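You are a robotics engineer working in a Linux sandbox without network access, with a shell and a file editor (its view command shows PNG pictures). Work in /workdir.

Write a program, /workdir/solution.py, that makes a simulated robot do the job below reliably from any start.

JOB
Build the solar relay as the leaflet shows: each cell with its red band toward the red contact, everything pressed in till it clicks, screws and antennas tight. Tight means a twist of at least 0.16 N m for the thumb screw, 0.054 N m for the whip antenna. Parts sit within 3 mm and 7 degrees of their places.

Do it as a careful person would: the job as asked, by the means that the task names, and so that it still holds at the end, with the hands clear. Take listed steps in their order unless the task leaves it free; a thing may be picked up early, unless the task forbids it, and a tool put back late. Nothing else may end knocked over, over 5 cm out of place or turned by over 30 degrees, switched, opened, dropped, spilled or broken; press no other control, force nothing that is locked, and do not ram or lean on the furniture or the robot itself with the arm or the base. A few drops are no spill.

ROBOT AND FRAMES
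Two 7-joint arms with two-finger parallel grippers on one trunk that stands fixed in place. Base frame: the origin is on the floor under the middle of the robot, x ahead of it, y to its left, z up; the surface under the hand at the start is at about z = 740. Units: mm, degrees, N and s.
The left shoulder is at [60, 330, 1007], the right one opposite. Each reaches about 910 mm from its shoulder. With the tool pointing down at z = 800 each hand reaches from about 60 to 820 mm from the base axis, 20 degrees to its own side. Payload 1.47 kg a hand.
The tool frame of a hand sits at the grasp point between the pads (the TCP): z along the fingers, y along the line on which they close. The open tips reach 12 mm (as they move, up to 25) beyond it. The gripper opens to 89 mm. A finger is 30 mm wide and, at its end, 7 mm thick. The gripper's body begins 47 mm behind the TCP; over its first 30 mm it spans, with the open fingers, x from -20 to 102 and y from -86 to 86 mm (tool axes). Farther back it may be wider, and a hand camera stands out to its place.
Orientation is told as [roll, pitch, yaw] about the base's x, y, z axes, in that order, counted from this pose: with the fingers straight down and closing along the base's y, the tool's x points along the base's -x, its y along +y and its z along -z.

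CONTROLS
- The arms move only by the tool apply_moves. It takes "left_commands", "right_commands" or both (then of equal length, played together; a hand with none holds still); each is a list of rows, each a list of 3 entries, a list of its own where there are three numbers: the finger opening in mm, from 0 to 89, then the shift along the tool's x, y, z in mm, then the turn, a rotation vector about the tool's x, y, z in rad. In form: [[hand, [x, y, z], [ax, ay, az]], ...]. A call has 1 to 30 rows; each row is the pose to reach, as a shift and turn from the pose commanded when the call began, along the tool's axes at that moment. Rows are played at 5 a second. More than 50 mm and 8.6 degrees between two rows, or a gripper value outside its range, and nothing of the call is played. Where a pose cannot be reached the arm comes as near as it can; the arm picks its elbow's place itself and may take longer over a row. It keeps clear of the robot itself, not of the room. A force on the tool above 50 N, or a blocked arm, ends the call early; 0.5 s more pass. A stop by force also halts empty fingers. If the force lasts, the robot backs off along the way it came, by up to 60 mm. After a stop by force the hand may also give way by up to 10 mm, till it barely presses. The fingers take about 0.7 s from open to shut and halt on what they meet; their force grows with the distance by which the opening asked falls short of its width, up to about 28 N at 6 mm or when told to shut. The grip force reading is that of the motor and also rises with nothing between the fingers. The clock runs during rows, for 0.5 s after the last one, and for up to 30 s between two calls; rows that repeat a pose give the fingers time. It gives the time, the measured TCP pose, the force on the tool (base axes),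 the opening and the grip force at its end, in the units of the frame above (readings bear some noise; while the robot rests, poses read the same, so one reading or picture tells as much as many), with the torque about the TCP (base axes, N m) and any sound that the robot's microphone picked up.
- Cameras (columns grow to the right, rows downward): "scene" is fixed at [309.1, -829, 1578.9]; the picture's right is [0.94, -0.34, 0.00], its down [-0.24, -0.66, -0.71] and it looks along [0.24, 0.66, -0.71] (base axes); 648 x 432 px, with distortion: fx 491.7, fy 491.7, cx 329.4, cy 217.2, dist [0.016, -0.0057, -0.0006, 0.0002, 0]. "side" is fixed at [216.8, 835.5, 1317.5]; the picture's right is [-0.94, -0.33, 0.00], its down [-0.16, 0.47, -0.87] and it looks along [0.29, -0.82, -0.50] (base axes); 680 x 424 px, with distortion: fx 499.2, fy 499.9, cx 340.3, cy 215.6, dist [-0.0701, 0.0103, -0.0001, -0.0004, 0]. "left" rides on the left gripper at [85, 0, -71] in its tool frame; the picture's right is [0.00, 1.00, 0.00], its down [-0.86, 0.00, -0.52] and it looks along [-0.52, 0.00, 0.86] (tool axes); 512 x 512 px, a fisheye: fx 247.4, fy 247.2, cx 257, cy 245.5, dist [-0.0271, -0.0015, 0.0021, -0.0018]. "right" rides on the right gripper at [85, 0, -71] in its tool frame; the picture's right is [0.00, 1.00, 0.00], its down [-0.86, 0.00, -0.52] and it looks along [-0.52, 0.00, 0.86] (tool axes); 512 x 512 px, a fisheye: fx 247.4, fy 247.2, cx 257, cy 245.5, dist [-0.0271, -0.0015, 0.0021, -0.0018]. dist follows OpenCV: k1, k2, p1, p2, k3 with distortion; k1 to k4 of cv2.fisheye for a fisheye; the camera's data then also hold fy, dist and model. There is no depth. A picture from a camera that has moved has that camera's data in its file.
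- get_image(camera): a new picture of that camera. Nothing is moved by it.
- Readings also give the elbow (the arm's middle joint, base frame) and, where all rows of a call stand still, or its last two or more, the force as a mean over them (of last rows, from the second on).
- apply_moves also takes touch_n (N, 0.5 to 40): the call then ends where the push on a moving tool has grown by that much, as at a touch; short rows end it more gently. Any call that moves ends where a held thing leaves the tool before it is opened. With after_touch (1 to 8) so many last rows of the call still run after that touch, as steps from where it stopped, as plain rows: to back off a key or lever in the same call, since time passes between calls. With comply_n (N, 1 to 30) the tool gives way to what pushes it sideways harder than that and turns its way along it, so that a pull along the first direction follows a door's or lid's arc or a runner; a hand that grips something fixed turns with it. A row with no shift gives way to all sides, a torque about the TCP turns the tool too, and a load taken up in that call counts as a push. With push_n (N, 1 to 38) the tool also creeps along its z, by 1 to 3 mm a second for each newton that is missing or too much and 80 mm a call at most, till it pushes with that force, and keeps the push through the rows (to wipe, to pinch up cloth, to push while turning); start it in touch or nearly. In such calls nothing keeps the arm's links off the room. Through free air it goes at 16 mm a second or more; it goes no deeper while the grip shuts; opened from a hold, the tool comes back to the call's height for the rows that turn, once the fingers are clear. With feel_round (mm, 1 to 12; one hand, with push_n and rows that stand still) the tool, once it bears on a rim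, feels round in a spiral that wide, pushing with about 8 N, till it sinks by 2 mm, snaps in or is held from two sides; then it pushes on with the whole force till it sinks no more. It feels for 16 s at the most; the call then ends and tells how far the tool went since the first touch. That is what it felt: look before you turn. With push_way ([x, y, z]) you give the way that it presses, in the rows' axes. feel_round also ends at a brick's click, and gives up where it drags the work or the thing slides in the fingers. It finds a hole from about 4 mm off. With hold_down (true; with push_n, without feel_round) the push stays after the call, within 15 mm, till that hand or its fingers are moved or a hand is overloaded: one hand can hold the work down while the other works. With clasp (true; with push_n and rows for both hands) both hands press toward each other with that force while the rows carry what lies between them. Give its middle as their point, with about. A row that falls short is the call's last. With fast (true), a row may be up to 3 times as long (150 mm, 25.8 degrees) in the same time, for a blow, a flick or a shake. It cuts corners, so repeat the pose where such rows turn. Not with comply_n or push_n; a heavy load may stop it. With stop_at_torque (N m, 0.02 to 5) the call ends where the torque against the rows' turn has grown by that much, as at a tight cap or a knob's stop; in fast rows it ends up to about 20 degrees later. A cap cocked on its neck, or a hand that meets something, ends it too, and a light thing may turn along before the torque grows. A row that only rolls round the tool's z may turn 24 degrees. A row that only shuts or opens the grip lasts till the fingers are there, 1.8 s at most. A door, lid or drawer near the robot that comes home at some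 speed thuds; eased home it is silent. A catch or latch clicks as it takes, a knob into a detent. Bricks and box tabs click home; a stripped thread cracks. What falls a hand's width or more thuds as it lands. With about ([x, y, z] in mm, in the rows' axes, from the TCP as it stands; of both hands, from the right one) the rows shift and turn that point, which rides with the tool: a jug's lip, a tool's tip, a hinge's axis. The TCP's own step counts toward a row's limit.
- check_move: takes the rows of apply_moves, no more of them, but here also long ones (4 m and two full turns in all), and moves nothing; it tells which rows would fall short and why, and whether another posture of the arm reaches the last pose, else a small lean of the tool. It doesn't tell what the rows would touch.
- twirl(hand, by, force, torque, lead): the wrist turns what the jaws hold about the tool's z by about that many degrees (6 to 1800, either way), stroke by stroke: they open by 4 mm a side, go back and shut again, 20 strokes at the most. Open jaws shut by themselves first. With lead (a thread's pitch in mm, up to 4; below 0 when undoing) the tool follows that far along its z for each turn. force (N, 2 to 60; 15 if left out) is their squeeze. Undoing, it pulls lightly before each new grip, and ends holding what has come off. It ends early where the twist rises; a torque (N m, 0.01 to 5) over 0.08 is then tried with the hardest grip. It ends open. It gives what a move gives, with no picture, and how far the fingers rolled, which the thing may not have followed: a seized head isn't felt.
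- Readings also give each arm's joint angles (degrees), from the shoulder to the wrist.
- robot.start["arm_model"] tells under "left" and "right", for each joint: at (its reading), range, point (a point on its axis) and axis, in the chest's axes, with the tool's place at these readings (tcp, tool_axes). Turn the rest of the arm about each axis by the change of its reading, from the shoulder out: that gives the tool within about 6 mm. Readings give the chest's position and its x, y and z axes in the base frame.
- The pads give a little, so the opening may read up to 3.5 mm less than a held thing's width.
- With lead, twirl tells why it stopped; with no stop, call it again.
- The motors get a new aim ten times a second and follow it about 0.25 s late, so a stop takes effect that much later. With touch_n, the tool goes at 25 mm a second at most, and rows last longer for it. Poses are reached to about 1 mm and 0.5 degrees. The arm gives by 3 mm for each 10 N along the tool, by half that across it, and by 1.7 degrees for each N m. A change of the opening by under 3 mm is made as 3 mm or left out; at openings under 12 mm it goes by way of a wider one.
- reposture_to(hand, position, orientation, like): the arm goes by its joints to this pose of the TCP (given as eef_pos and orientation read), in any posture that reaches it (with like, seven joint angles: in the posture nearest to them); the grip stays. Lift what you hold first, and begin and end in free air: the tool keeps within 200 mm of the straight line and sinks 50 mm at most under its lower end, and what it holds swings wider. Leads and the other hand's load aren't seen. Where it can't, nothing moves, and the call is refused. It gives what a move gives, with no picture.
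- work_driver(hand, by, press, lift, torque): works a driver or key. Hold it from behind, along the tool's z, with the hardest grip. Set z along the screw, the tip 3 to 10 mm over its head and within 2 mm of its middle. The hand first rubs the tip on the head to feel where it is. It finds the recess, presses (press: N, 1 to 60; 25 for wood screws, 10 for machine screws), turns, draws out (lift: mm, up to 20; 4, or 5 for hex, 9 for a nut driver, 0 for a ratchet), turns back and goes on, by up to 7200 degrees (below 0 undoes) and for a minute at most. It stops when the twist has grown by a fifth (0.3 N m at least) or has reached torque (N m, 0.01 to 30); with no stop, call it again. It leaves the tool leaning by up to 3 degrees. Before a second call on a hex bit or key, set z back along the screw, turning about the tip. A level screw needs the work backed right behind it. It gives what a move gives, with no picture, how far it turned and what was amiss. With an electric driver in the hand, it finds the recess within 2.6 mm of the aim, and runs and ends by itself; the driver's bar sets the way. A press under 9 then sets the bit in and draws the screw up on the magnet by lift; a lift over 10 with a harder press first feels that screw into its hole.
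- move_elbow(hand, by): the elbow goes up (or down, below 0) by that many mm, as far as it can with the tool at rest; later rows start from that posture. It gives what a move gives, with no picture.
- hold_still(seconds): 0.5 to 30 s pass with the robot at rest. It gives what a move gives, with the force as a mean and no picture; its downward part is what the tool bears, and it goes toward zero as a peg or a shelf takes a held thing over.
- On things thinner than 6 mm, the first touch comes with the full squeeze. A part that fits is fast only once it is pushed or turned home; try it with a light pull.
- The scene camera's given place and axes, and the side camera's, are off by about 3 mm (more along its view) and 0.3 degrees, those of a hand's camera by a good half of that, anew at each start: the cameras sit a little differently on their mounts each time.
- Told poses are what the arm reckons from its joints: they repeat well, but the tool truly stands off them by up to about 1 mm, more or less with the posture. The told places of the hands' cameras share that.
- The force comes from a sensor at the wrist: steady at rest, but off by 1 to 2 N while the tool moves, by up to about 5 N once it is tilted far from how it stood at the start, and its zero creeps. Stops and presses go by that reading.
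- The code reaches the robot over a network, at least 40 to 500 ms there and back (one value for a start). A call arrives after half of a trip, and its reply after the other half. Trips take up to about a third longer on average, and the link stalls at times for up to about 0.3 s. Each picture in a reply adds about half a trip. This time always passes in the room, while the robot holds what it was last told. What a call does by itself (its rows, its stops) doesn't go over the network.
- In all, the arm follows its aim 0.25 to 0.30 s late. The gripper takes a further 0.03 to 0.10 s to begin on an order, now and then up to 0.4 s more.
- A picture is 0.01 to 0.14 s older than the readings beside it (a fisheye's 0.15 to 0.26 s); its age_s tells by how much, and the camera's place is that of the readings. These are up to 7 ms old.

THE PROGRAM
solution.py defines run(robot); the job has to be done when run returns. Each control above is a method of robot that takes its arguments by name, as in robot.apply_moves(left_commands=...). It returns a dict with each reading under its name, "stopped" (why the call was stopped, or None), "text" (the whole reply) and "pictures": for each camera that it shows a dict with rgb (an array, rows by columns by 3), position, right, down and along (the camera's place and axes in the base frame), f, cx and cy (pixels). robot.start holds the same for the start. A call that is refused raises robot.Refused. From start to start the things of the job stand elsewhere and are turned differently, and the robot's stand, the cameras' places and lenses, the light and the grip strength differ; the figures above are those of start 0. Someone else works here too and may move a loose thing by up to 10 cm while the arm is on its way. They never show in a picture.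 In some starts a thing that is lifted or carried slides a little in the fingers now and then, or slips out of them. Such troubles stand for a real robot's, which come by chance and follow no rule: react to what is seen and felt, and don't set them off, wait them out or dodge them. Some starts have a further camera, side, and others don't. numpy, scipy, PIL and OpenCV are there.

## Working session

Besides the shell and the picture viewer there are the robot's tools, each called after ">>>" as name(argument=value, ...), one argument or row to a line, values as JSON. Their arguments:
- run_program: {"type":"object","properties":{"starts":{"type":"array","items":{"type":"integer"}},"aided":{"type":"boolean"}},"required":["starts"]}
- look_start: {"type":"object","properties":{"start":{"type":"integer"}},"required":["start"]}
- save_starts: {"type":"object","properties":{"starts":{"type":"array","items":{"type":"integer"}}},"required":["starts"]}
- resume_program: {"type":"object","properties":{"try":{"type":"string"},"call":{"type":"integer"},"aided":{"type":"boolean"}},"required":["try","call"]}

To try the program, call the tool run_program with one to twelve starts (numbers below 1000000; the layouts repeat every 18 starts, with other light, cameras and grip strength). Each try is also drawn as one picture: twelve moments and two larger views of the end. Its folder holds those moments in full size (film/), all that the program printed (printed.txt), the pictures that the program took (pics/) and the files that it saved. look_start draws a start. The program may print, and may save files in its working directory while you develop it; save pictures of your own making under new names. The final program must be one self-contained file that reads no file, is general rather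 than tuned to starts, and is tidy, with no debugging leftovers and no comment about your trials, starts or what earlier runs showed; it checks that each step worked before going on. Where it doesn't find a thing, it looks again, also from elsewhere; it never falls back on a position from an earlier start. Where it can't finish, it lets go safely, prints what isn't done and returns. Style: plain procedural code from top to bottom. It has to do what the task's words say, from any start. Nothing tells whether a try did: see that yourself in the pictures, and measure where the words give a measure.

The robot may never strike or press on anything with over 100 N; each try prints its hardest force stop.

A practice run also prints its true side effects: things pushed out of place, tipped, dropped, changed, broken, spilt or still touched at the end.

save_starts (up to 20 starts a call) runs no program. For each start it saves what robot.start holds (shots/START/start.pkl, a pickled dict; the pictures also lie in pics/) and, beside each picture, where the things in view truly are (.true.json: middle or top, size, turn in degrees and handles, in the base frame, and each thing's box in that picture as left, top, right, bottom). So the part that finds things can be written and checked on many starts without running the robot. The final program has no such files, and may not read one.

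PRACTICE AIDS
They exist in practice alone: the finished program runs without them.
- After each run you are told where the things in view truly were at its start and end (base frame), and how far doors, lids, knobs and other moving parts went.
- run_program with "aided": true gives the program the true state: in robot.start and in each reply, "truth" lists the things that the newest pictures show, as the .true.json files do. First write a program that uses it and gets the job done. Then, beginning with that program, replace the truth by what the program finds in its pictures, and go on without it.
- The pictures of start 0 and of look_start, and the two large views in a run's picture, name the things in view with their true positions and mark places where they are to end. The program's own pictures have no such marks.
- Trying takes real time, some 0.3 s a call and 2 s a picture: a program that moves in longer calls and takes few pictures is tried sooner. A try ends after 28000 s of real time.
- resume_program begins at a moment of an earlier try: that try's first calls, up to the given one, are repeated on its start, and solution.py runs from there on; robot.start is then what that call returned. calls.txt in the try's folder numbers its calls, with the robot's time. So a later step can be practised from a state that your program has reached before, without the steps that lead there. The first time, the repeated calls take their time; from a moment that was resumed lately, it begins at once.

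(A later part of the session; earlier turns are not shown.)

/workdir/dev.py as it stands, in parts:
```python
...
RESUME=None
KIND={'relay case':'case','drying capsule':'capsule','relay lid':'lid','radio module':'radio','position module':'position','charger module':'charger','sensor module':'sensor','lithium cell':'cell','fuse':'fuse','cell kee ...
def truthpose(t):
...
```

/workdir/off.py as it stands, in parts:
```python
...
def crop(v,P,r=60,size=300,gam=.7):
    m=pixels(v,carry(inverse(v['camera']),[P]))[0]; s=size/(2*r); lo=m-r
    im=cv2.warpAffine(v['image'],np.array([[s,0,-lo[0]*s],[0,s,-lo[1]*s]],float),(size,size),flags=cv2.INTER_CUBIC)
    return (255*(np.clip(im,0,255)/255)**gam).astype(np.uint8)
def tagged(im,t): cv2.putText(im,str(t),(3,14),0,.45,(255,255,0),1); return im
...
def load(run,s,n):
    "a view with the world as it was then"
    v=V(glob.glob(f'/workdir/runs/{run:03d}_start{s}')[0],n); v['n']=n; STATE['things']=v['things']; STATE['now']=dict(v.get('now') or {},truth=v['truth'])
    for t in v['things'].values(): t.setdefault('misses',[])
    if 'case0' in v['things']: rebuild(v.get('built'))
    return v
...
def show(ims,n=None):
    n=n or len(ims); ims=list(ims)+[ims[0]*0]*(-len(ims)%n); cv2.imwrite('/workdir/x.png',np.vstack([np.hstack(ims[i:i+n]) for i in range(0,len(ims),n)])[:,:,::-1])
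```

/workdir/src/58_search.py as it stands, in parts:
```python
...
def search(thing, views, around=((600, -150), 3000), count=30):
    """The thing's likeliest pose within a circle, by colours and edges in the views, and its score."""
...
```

```bash
cd /workdir && for s in 1 3 2 4 9 16; do echo "=== $s"; grep -v '^$' runs/030_start$s/printed.txt | awk '/^UPSET keeper/{p=1} /^lid0/{p=0} p' | grep -E 'UPSET|search|^keeper|Trouble|FAILED' | cut -c1-150 | head -36; done
```

```text
=== 1
UPSET keeper 1
keeper0 left cost 12.3 lean 0 w 13 at [628.9 -89.4 746.1] PASS t 530.6 call 250 cpu 127
   search #56 keeper0 1.94 [1.2 -1.1 2.2 -0.1 -0.1 -0.3] up [0 0 1] ERR [-0.9 -1.5 2.2] 0 tilt 0
UPSET done
   search #61 keeper0 1.87 [358.7 128.6 747.4] up [0 1 0] ERR [-0.3 -0.4 1.4] 120 tilt 90
keeper0 right cost 11.0 lean 0 w 12 at [358.7 128.6 746.5] PASS t 606.9 call 285 cpu 135
   search #63 keeper0 2.00 [-0.2 1.3 0.6 -90 1 0] up [0 0 1] ERR [-0.5 0.9 1.1] 90 tilt 90
keeper0 right cost 1.8 lean 0 w 13 at [358.5 129.9 746.1]  t 625.6 call 292 cpu 138
   search #65 keeper0 1.94 [0 -0.1 0.9 0 0 0.1] up [0 0 1] ERR [-0.5 0.8 1] 90 tilt 90
Trouble: the keeper0 does not find its seat
   search #69 keeper0 1.84 [360.5 129.9 747.6] up [0 -1 0] ERR [0.5 -1.1 1.6] 120 tilt 90
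keeper0 right cost 11.0 lean 0 w 12 at [360.5 129.9 746.5] PASS t 709.1 call 327 cpu 147
   search #71 keeper0 1.98 [-0.7 1 0.3 -83.8 -32.9 -0.2] up [0 0 1] ERR [-0.1 -0.1 0.8] 90 tilt 90
keeper0 right cost 1.8 lean 0 w 13 at [359.9 130.9 746.1]  t 726.0 call 333 cpu 149
   search #73 keeper0 1.91 [0.2 0.1 0.8 0 0.1 0.1] up [0 0 1] ERR [0.1 0 0.8] 90 tilt 90
Trouble: the keeper0 does not find its seat
   search #77 keeper0 1.83 [359.2 129.5 747.5] up [0 0 1] ERR [0.2 -0.5 1.5] 90 tilt 90
keeper0 left cost 1.9 lean 0 w 13 at [359.2 129.5 746.1]  t 810.4 call 369 cpu 156
   search #79 keeper0 1.89 [0.3 -0.1 1.1 0 0.1 -0.1] up [0 0 1] ERR [0.4 -0.6 1.1] 90 tilt 90
Trouble: the keeper0 does not find its seat
   search #83 keeper0 1.80 [510.5 294.7 747.6] up [0 0 1] ERR [0.5 -1.3 1.6] 90 tilt 90
keeper0 left cost 0.4 lean 0 w 13 at [510.5 294.7 746.1]  t 891.4 call 402 cpu 162
   search #85 keeper0 1.88 [-0.3 -0.4 1 0 0.1 -0.1] up [0 0 1] ERR [0.3 -1.7 1.1] 90 tilt 90
Trouble: the keeper0 does not find its seat
   search #89 keeper0 1.78 [510.6 295 747.6] up [0 0 1] ERR [0.6 -1 1.6] 90 tilt 90
keeper0 left cost 0.4 lean 0 w 13 at [510.6 295 746.1]  t 974.5 call 436 cpu 168
   search #91 keeper0 1.88 [-0.3 -0.1 1.3 -0.1 0.1 0] up [0 0 1] ERR [0.3 -1.1 1.4] 90 tilt 90
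Trouble: the keeper0 does not find its seat
   search #95 keeper0 1.81 [509.8 294.2 746.3] up [0 0 1] ERR [-0.2 -1.8 0.3] 90 tilt 90
keeper0 left cost 0.4 lean 0 w 13 at [509.8 294.2 746.1]  t 1056.9 call 469 cpu 175
   search #97 keeper0 1.84 [0.7 0.7 1.2 -0.1 0 -0.2] up [0 0 1] ERR [0.5 -1.1 1.2] 90 tilt 90
Trouble: the keeper0 does not find its seat
   search #101 keeper0 1.77 [510.5 294.9 747.4] up [0 0 1] ERR [0.5 -1.1 1.4] 90 tilt 90
keeper0 left cost 0.4 lean 0 w 13 at [510.5 294.9 746.1]  t 1134.9 call 499 cpu 182
   search #103 keeper0 1.88 [-0.2 0.1 1.1 0.1 0.1 -0.1] up [0 0 1] ERR [0.4 -1 1.1] 90 tilt 90
Trouble: the keeper0 does not find its seat
=== 3
UPSET keeper 1
keeper0 left cost 11.9 lean 0 w 13 at [719.8 209.6 746.1] PASS t 535.0 call 272 cpu 138
   search #60 keeper0 1.94 [0.1 0.7 1.4 0.1 -0.3 0.3] up [0 0 1] ERR [-0.1 0.3 1.5] 0 tilt 0
UPSET done
   search #62 keeper0 1.58 [804.5 187.9 746.1] up [0 0 1] ERR [0.5 0.9 0.1] 0 tilt 0
keeper0 left cost 12.6 lean 50 w 62 at [804.5 187.9 746.1] STOP t 568.2 call 289 cpu 143
   search #64 keeper0 1.81 [-1.1 0.2 3 -0.1 0.1 0] up [0 0 1] ERR [-0.6 1 3] 0 tilt 0
keeper0 left cost 0.5 lean 0 w 13 at [360 25 746.1]  t 602.9 call 308 cpu 146
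   search #67 keeper0 1.79 [0 0.3 1.3 0 0.1 -0.2] up [0 0 1] ERR [0 0.3 1.4] 0 tilt 0
keeper1 left cost 2.8 lean 10 w 13 at [729.6 24 746.1]  t 642.8 call 333 cpu 154
   search #72 keeper1 1.85 [0.6 0.8 0.9 0.4 -0.1 -0.2] up [0 0 1] ERR [0.2 0.9 1] 0 tilt 0
=== 2
UPSET keeper 1
keeper0 right cost 11.9 lean 0 w 13 at [385.9 123.4 746.1] PASS t 545.0 call 299 cpu 154
   search #64 keeper0 1.99 [-0.1 0.3 1.8 -0.2 0.1 0] up [0 0 1] ERR [-0.2 -0.4 1.9] 0 tilt 0
UPSET done
   search #69 keeper0 1.90 [359.5 -109.8 747.5] up [0 0 1] ERR [-0.5 -0.8 1.5] 90 tilt 90
keeper0 right cost 1.5 lean 0 w 13 at [359.5 -109.8 746.1]  t 611.1 call 337 cpu 160
   search #71 keeper0 1.88 [0.6 0.5 1.2 0 0.1 -0.2] up [0 0 1] ERR [0.1 -0.4 1.2] 90 tilt 90
Trouble: the keeper0 does not find its seat
   search #75 keeper0 1.89 [360.3 219.1 747] up [0 -1 0] ERR [0.3 0.1 1] 120 tilt 90
keeper0 left cost 12.6 lean 10 w 12 at [360.3 219.1 746.5] PASS t 687.5 call 372 cpu 169
   search #77 keeper0 1.64 [-0.2 -0.1 0 -41.8 79.7 0.2] up [0 0 1] ERR [0.1 0 0.5] 90 tilt 90
keeper0 right cost 0.7 lean 0 w 13 at [360.1 219 746.1]  t 699.8 call 377 cpu 171
   search #79 keeper0 1.88 [0.1 0.1 0.6 -0.1 0 -0.1] up [0 0 1] ERR [0.2 0.1 0.7] 90 tilt 90
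Trouble: the keeper0 does not find its seat
   search #83 keeper0 1.85 [359.8 219.7 745.3] up [0 0 1] ERR [-0.2 -0.3 -0.7] 90 tilt 90
keeper0 right cost 0.8 lean 0 w 13 at [359.8 219.7 746.1]  t 779.4 call 413 cpu 178
   search #85 keeper0 1.87 [0.4 0.5 1.3 0.2 0.2 0.4] up [0 0 1] ERR [0.2 0.1 1.3] 90 tilt 90
Trouble: the keeper0 does not find its seat
   search #89 keeper0 1.85 [359.6 219.1 746.2] up [0 0 1] ERR [-0.4 -0.9 0.2] 90 tilt 90
keeper0 right cost 0.7 lean 0 w 13 at [359.6 219.1 746.1]  t 866.5 call 450 cpu 184
   search #91 keeper0 1.88 [0.3 0.8 1.3 0 0 0.2] up [0 0 1] ERR [-0.2 -0.1 1.4] 90 tilt 90
Trouble: the keeper0 does not find its seat
   search #95 keeper0 1.88 [359.6 219.4 746.5] up [0 0 1] ERR [-0.4 -0.6 0.5] 90 tilt 90
keeper0 right cost 0.7 lean 0 w 13 at [359.6 219.4 746.1]  t 946.8 call 486 cpu 190
   search #97 keeper0 1.83 [0.2 0.6 0.6 0.1 0.1 0.1] up [0 0 1] ERR [-0.3 0 0.7] 90 tilt 90
Trouble: the keeper0 does not find its seat
   search #101 keeper0 1.85 [359.9 219.8 745.4] up [0 0 1] ERR [-0.1 -1.2 -0.6] 90 tilt 90
keeper0 right cost 0.8 lean 0 w 13 at [359.9 219.8 746.1]  t 1030.9 call 523 cpu 196
   search #103 keeper0 1.93 [0.5 1 1.4 0 0.1 0.2] up [0 0 1] ERR [0.4 -0.3 1.5] 90 tilt 90
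Trouble: the keeper0 does not find its seat
   search #107 keeper0 1.90 [359.4 220.2 746] up [0 0 1] ERR [-0.6 -0.8 0] 90 tilt 90
keeper0 right cost 0.7 lean 0 w 13 at [359.4 220.2 746.1]  t 1115.3 call 560 cpu 203
   search #109 keeper0 1.77 [-0.3 0.5 0.5 0.2 0.1 -0.4] up [0 0 1] ERR [-0.9 -0.3 0.5] 90 tilt 90
Trouble: the keeper0 does not find its seat
   search #113 keeper0 1.85 [360.2 218.8 746.6] up [0 0 1] ERR [0.2 -0.2 0.6] 90 tilt 90
keeper0 right cost 0.8 lean 0 w 13 at [360.2 218.8 746.1]  t 1198.6 call 598 cpu 210
=== 4
UPSET keeper 1
keeper0 right cost 14.8 lean 20 w 13 at [599.6 222.5 746.1] PASS t 595.9 call 349 cpu 156
   search #70 keeper0 1.99 [0.1 -0.5 2.4 0 -0.2 0.1] up [0 0 1] ERR [-0.3 0 2.4] 0 tilt 0
UPSET done
   search #75 keeper0 1.80 [583 295.2 747.3] up [0 -1 0] ERR [0 0.2 1.3] 120 tilt 90
keeper0 left cost 10.7 lean 0 w 12 at [583 295.2 746.6] PASS t 649.5 call 383 cpu 163
   search #77 keeper0 2.00 [0 -0.5 0.3 -90.1 -0.1 -0.2] up [0 0 1] ERR [-0.1 -0.3 0.9] 90 tilt 90
keeper0 left cost 1.3 lean 0 w 13 at [582.9 294.7 746.1]  t 659.7 call 388 cpu 165
   search #79 keeper0 1.80 [0.1 0.2 0.9 0 0.2 0] up [0 0 1] ERR [0 -0.1 1] 90 tilt 90
Trouble: the keeper0 does not find its seat
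   search #83 keeper0 1.87 [465.3 280 747] up [0 -1 0] ERR [0.3 0 1] 120 tilt 90
keeper0 left cost 10.8 lean 0 w 12 at [465.3 280 746.5] PASS t 723.0 call 419 cpu 175
   search #85 keeper0 1.84 [-0.1 -0.1 0.3 -67.3 59.7 -0.2] up [0 0 1] ERR [0.2 0 0.9] 90 tilt 90
keeper0 left cost 1.6 lean 0 w 13 at [465.2 280 746.1]  t 734.1 call 424 cpu 177
   search #87 keeper0 1.84 [0.1 -0.2 1.3 -0.1 -0.1 0.1] up [0 0 1] ERR [0.4 -0.3 1.4] 90 tilt 90
Trouble: the keeper0 does not find its seat
   search #91 keeper0 1.83 [465.3 279.3 748.1] up [0 0 1] ERR [0.3 0.3 2.1] 90 tilt 90
keeper0 left cost 0.7 lean 0 w 13 at [465.3 279.3 746.1]  t 799.1 call 453 cpu 184
   search #93 keeper0 1.87 [0.1 -0.6 0.5 -0.1 -0.1 0] up [0 0 1] ERR [0.4 -0.3 0.5] 90 tilt 90
Trouble: the keeper0 does not find its seat
   search #97 keeper0 1.87 [465.1 280.4 747.1] up [0 -1 0] ERR [0.1 0.4 1.1] 120 tilt 90
keeper0 left cost 10.8 lean 0 w 12 at [465.1 280.4 746.5] PASS t 870.5 call 487 cpu 192
   search #99 keeper0 1.82 [-1.3 0.6 -0.4 -67.4 59.7 0] up [0 0 1] ERR [-1.2 1 0.2] 90 tilt 90
keeper0 left cost 0.8 lean 0 w 13 at [463.8 281 746.1]  t 881.8 call 492 cpu 194
   search #101 keeper0 1.84 [1.1 -1.1 1.3 0.1 0.1 0.1] up [0 0 1] ERR [-0.2 -0.1 1.4] 90 tilt 90
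Trouble: the keeper0 does not find its seat
   search #105 keeper0 1.89 [465 280.9 747.4] up [0 0 1] ERR [0 0.9 1.4] 90 tilt 90
keeper0 left cost 1.6 lean 0 w 13 at [465 280.9 746.1]  t 950.8 call 524 cpu 200
   search #107 keeper0 1.87 [-0.2 -0.4 1 0 0 0] up [0 0 1] ERR [-0.2 0.5 1.1] 90 tilt 90
Trouble: the keeper0 does not find its seat
   search #111 keeper0 1.81 [585.2 295.8 746.8] up [0 0 1] ERR [-0.8 0.8 0.8] 90 tilt 90
keeper0 left cost 0.5 lean 0 w 13 at [585.2 295.8 746.1]  t 1018.9 call 555 cpu 207
   search #113 keeper0 1.85 [0.1 -0.8 1.1 -0.1 -0.1 0.1] up [0 0 1] ERR [-0.7 -0.1 1.2] 90 tilt 90
Trouble: the keeper0 does not find its seat
   search #117 keeper0 1.88 [464.4 281.1 747.4] up [0 0 1] ERR [0.4 0.1 1.4] 90 tilt 90
keeper0 left cost 1.6 lean 0 w 13 at [464.4 281.1 746.1]  t 1089.7 call 589 cpu 214
=== 9
UPSET keeper 1
keeper0 right cost 11.9 lean 0 w 13 at [544.6 -51.2 746.1] PASS t 507.4 call 271 cpu 143
   search #62 keeper0 1.94 [0 -0.2 0.9 0 -0.2 -0.1] up [0 0 1] ERR [-0.4 -0.5 0.9] 0 tilt 0
UPSET done
   search #67 keeper0 1.83 [359.9 -35.9 746.3] up [0 -1 0] ERR [-0.1 0.1 0.3] 120 tilt 90
keeper0 left cost 11.0 lean 0 w 12 at [359.9 -35.9 746.5] PASS t 568.1 call 304 cpu 151
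   search #69 keeper0 1.97 [0.8 0.6 0.5 -90.1 -0.1 0] up [0 0 1] ERR [0.7 0.7 1.1] 90 tilt 90
keeper0 right cost 0.9 lean 0 w 13 at [360.7 -35.3 746.1]  t 585.1 call 310 cpu 153
   search #71 keeper0 1.71 [-0.1 -0.1 1.3 0 -0.1 0.1] up [0 0 1] ERR [0.6 0.7 1.3] 90 tilt 90
Trouble: the keeper0 does not find its seat
   search #75 keeper0 1.83 [359.1 -35.3 746.4] up [0 0 1] ERR [0.1 -0.3 0.4] 90 tilt 90
keeper0 right cost 0.6 lean 0 w 13 at [359.1 -35.3 746.1]  t 658.1 call 345 cpu 160
   search #77 keeper0 1.85 [0.3 -0.1 0.7 0 0.1 0.3] up [0 0 1] ERR [0.5 -0.4 0.7] 90 tilt 90
Trouble: the keeper0 does not find its seat
   search #81 keeper0 1.80 [359.6 -34.7 747.5] up [0 0 1] ERR [-0.4 -0.7 1.5] 90 tilt 90
keeper0 right cost 0.6 lean 0 w 13 at [359.6 -34.7 746.1]  t 727.8 call 379 cpu 167
   search #83 keeper0 1.84 [0.2 -0.1 0.4 0.1 0.3 0.2] up [0 0 1] ERR [-0.3 -0.8 0.5] 90 tilt 90
Trouble: the keeper0 does not find its seat
   search #87 keeper0 1.78 [359.5 -34.4 748.1] up [0 0 1] ERR [-0.5 0.6 2.1] 90 tilt 90
keeper0 right cost 0.6 lean 0 w 13 at [359.5 -34.4 746.1]  t 794.2 call 412 cpu 174
   search #89 keeper0 1.84 [0.3 -0.7 0.5 0.1 0 0] up [0 0 1] ERR [-0.2 -0.1 0.6] 90 tilt 90
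Trouble: the keeper0 does not find its seat
   search #93 keeper0 1.76 [359.9 -34.6 747.9] up [0 0 1] ERR [-0.1 -0.6 1.9] 90 tilt 90
keeper0 right cost 0.6 lean 0 w 13 at [359.9 -34.6 746.1]  t 862.1 call 445 cpu 180
   search #95 keeper0 1.86 [-0.1 -0.3 0.3 0.1 0 0.2] up [0 0 1] ERR [-0.2 -0.9 0.4] 90 tilt 90
Trouble: the keeper0 does not find its seat
   search #99 keeper0 1.79 [360.2 -35.3 747] up [0 0 1] ERR [0.2 -0.3 1] 90 tilt 90
keeper0 right cost 0.6 lean 0 w 13 at [360.2 -35.3 746.1]  t 932.8 call 479 cpu 187
   search #101 keeper0 1.87 [-0.3 0.2 0.5 0 0.3 0] up [0 0 1] ERR [-0.1 -0.2 0.5] 90 tilt 90
Trouble: the keeper0 does not find its seat
   search #105 keeper0 1.79 [360.5 -34.8 747.8] up [0 0 1] ERR [0.5 0.2 1.8] 90 tilt 90
keeper0 right cost 0.6 lean 0 w 13 at [360.5 -34.8 746.1]  t 999.9 call 511 cpu 194
   search #107 keeper0 1.86 [-0.2 0 0.9 0 0.2 0.1] up [0 0 1] ERR [0.3 0.2 1] 90 tilt 90
Trouble: the keeper0 does not find its seat
   search #111 keeper0 1.79 [360.1 -34.1 747.4] up [0 0 1] ERR [0.1 -0.1 1.4] 90 tilt 90
keeper0 right cost 0.6 lean 0 w 13 at [360.1 -34.1 746.1]  t 1066.3 call 541 cpu 200
=== 16
UPSET keeper 1
keeper0 left cost 13.2 lean 0 w 13 at [515.4 274.6 746.1] PASS t 706.2 call 386 cpu 166
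   search #72 keeper0 1.91 [-0.4 0 1.3 0.1 0 0] up [0 0 1] ERR [0 -0.3 1.4] 0 tilt 0
UPSET done
   search #77 keeper0 1.76 [404.8 -454.7 747.9] up [0 0 1] ERR [-0.2 -0.7 1.9] 90 tilt 90
keeper0 right cost 1.8 lean 0 w 13 at [404.8 -454.7 746.1]  t 776.8 call 422 cpu 172
   search #79 keeper0 1.89 [0.3 0.7 1.1 0 0.5 0.2] up [0 0 1] ERR [0.1 0 1.2] 90 tilt 90
Trouble: the keeper0 does not find its seat
   search #83 keeper0 1.86 [646.1 -124.3 747.3] up [0 -1 0] ERR [0.1 -0.3 1.3] 120 tilt 90
keeper0 right cost 10.7 lean 0 w 12 at [646.1 -124.3 746.6] PASS t 848.8 call 454 cpu 181
   search #85 keeper0 1.75 [0.8 -1.8 -0.5 88.3 -17.7 -0.5] up [0 0 1] ERR [0.9 -2.1 0.1] 90 tilt 90
keeper0 right cost 0.4 lean 0 w 13 at [646.9 -126.1 746.1]  t 860.1 call 459 cpu 183
   search #87 keeper0 1.75 [-0.9 0.8 0.8 -0.1 0 0.1] up [0 0 1] ERR [0 -1.3 0.9] 90 tilt 90
Trouble: the keeper0 does not find its seat
   search #91 keeper0 1.79 [645.9 -125.2 747.4] up [0 -1 0] ERR [-0.1 -1.2 1.4] 120 tilt 90
keeper0 right cost 10.7 lean 0 w 12 at [645.9 -125.2 746.5] PASS t 931.7 call 491 cpu 191
   search #93 keeper0 1.80 [-0.7 0.1 0.9 88.1 -18.1 -0.1] up [0 0 1] ERR [-0.8 -1.1 1.4] 90 tilt 90
keeper0 right cost 0.4 lean 0 w 13 at [645.2 -125.1 746.1]  t 945.1 call 496 cpu 193
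   search #95 keeper0 1.82 [0.2 0.1 1.2 0 0 0.2] up [0 0 1] ERR [-0.6 -1 1.3] 90 tilt 90
Trouble: the keeper0 does not find its seat
   search #99 keeper0 1.80 [645.2 -125.3 747.1] up [0 0 1] ERR [0.2 -0.3 1.1] 90 tilt 90
keeper0 right cost 1.4 lean 0 w 13 at [645.2 -125.3 746.1]  t 1020.1 call 528 cpu 200
   search #101 keeper0 1.85 [0.4 0 1.1 0 -0.1 0] up [0 0 1] ERR [0.6 -0.3 1.1] 90 tilt 90
Trouble: the keeper0 does not find its seat
   search #105 keeper0 1.76 [644.5 -124.7 748] up [0 1 0] ERR [0.5 -0.7 2] 120 tilt 90
keeper0 right cost 10.7 lean 0 w 12 at [644.5 -124.7 746.5] PASS t 1089.4 call 558 cpu 208
   search #107 keeper0 1.79 [-0.3 -0.1 1 88.1 -18.2 -0.1] up [0 0 1] ERR [0.2 -0.7 1.5] 90 tilt 90
keeper0 right cost 0.5 lean 0 w 13 at [644.2 -124.7 746.1]  t 1103.4 call 563 cpu 210
   search #109 keeper0 1.82 [0.3 0.1 1.3 0 0 0.2] up [0 0 1] ERR [0.5 -0.6 1.3] 90 tilt 90
Trouble: the keeper0 does not find its seat
   search #113 keeper0 1.79 [644.3 -125.5 746.9] up [0 -1 0] ERR [0.3 -1.5 0.9] 120 tilt 90
keeper0 right cost 10.7 lean 0 w 12 at [644.3 -125.5 746.6] PASS t 1177.8 call 597 cpu 219
   search #115 keeper0 1.79 [-0.7 0.6 0.4 88 -18.5 0.3] up [0 0 1] ERR [-0.4 -1 1] 90 tilt 90
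keeper0 right cost 1.3 lean 0 w 13 at [643.6 -125 746.1]  t 1192.2 call 602 cpu 222
   search #117 keeper0 1.83 [0.4 0 0.9 0 0.1 0.1] up [0 0 1] ERR [0 -0.9 1] 90 tilt 90
Trouble: the keeper0 does not find its seat
```

```bash
cd /workdir && export OMP_NUM_THREADS=1 && cat > t11.py <<'E'
from off import *
ims=[]
for s,ns in ((1,(60,61,62,63,68,69,76,77)),(2,(68,69,70,71,74,75,76,77)),(16,(76,77,78,79,82,83,84,85))):
    for n in ns:
        v=load(30,s,n); t=[t for t in v['truth'] if t['name']=='cell keeper' and t['tilt']>60]
        if not t: ims.append(np.zeros((150,150,3),np.uint8)); continue
        ims.append(tagged(crop(v,t[0]['centre'],45,150),f'{s}:{n}'))
show(ims,8)
E
python t11.py
```

```text
(no output)
```

View /workdir/x.png

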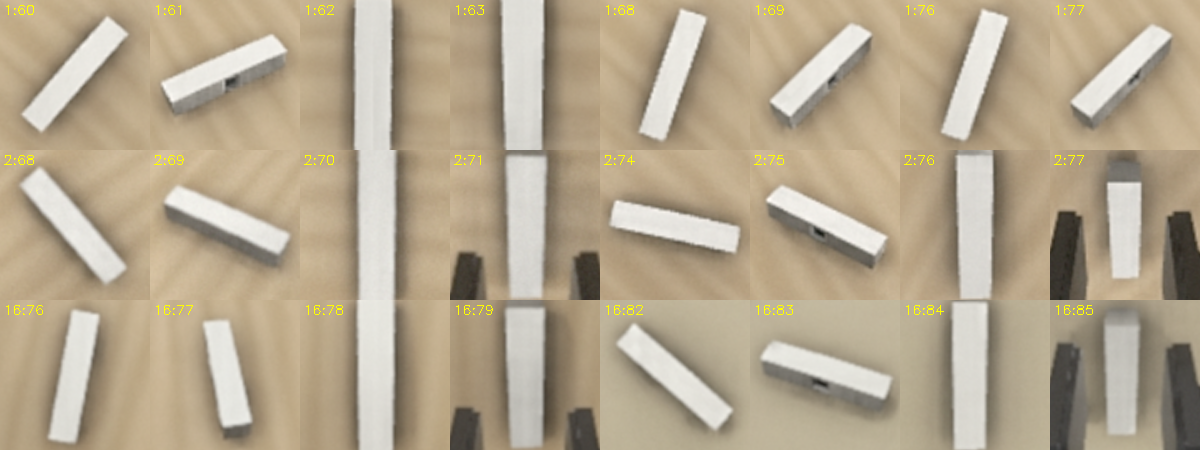

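```bash
cd /workdir && export OMP_NUM_THREADS=1 && for s in 1 3 2 4 9 16; do echo "=== $s"; grep -v '^$' runs/030_start$s/printed.txt | awk '/^UPSET vent/{p=1} p' | awk '/UPSET done/{p=1} p' | grep -E 'search|Trouble|FAILED' | cut -c1-120 | head -6; done; cat > t11.py <<'E'
from off import *
import re,subprocess
ims=[]
for s in (1,3,2,4,9,16):
    L=open(f'runs/030_start{s}/printed.txt').read()
    L=L[L.find('UPSET vent'):]; L=L[L.find('UPSET done'):]
    m=re.search(r'search #(\d+) vent',L)
    if not m: continue
    n0=int(m.group(1))
    for n in range(n0-1,n0+7):
        try: v=load(30,s,n)
        except Exception: ims.append(np.zeros((130,130,3),np.uint8)); continue
        t=[t for t in v['truth'] if t['name']=='vent cap']
        if not t: ims.append(np.zeros((130,130,3),np.uint8)); continue
        ims.append(tagged(crop(v,t[0]['centre'],30,130),f'{s}:{n} {t[0]["tilt"]}'))
show(ims,8)
E
python t11.py
```

```text
=== 1
   search #212 vent0 1.24 [359.7 99.7 749.2] up [0 0 -1] ERR [-0.3 -1.3 0.2] 90 tilt 180
   search #214 vent0 1.37 [0 2.1 -2.3 56.3 170.9 0] up [0 0 1] ERR [-0.3 0.7 -2.3] 90 tilt 180
   search #216 vent0 1.22 [-0.2 -0.9 0.2 2 179.8 0] up [0 0 -1] ERR [-0.4 -0.2 0.2] 90 tilt 180
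   search #218 vent0 1.22 [0 -0.2 0.3 0 0.1 3.6] up [0 0 -1] ERR [-0.4 -0.3 0.3] 90 tilt 180
=== 3
   search #92 vent0 1.35 [377.9 24.4 749.4] up [0 0 -1] ERR [-0.1 0.4 0.4] 90 tilt 180
   search #94 vent0 1.44 [-0.9 -0.3 -2.1 -179.7 -9.6 0.2] up [0 0 1] ERR [-1 0.1 -2.1] 90 tilt 180
   search #96 vent0 1.20 [0.7 -0.1 -3.3 0 -0.1 -0.3] up [0 0 1] ERR [-0.3 0.1 -3.3] 90 tilt 180
Trouble: the vent0 does not go home
   search #100 vent0 1.41 [404.9 -167.6 802.2] up [0 0 1] ERR [-0.1 0.4 -3.8] 90 tilt 180
   search #102 vent0 1.51 [0.2 -0.2 0.2 0 0 -1.1] up [0 0 1] ERR [0.1 0.3 -3.7] 90 tilt 180
=== 2
=== 4
=== 9
   search #156 vent0 1.12 [497.8 89.2 749.1] up [0 0 1] ERR [1.8 -5.8 0.1] 3 tilt 49
   search #158 vent0 1.16 [0.4 5.9 -0.3 0 0 -0.4] up [0 0 1] ERR [2.2 0.1 -0.3] 2 tilt 49
Trouble: the arm falls short of its goal
Trouble: the vent0 slipped out of the fingers
   search #162 vent0 1.30 [385.9 0.6 748.7] up [0 0 -1] ERR [0.9 -0.4 -0.3] 90 tilt 180
   search #164 vent0 1.29 [0.3 0.3 -3.2 14 -179.3 -0.1] up [0 0 1] ERR [1.3 -0.2 -3.2] 90 tilt 180
=== 16
   search #238 vent0 1.20 [645.9 -124.2 748.3] up [0 0 -1] ERR [-0.1 -0.2 -0.7] 90 tilt 180
   search #240 vent0 1.23 [0 -0.1 -3.3 -179.9 6.2 0] up [0 0 1] ERR [-0.1 -0.3 -3.3] 90 tilt 180
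   search #242 vent0 1.21 [-0.4 -0.4 -0.1 -169.7 59.8 0] up [0 0 -1] ERR [-0.4 -0.7 -0.1] 90 tilt 180
   search #244 vent0 1.16 [0 -0.3 -0.5 0.1 0 3.3] up [0 0 -1] ERR [-0.4 -1.1 -0.5] 90 tilt 180
```

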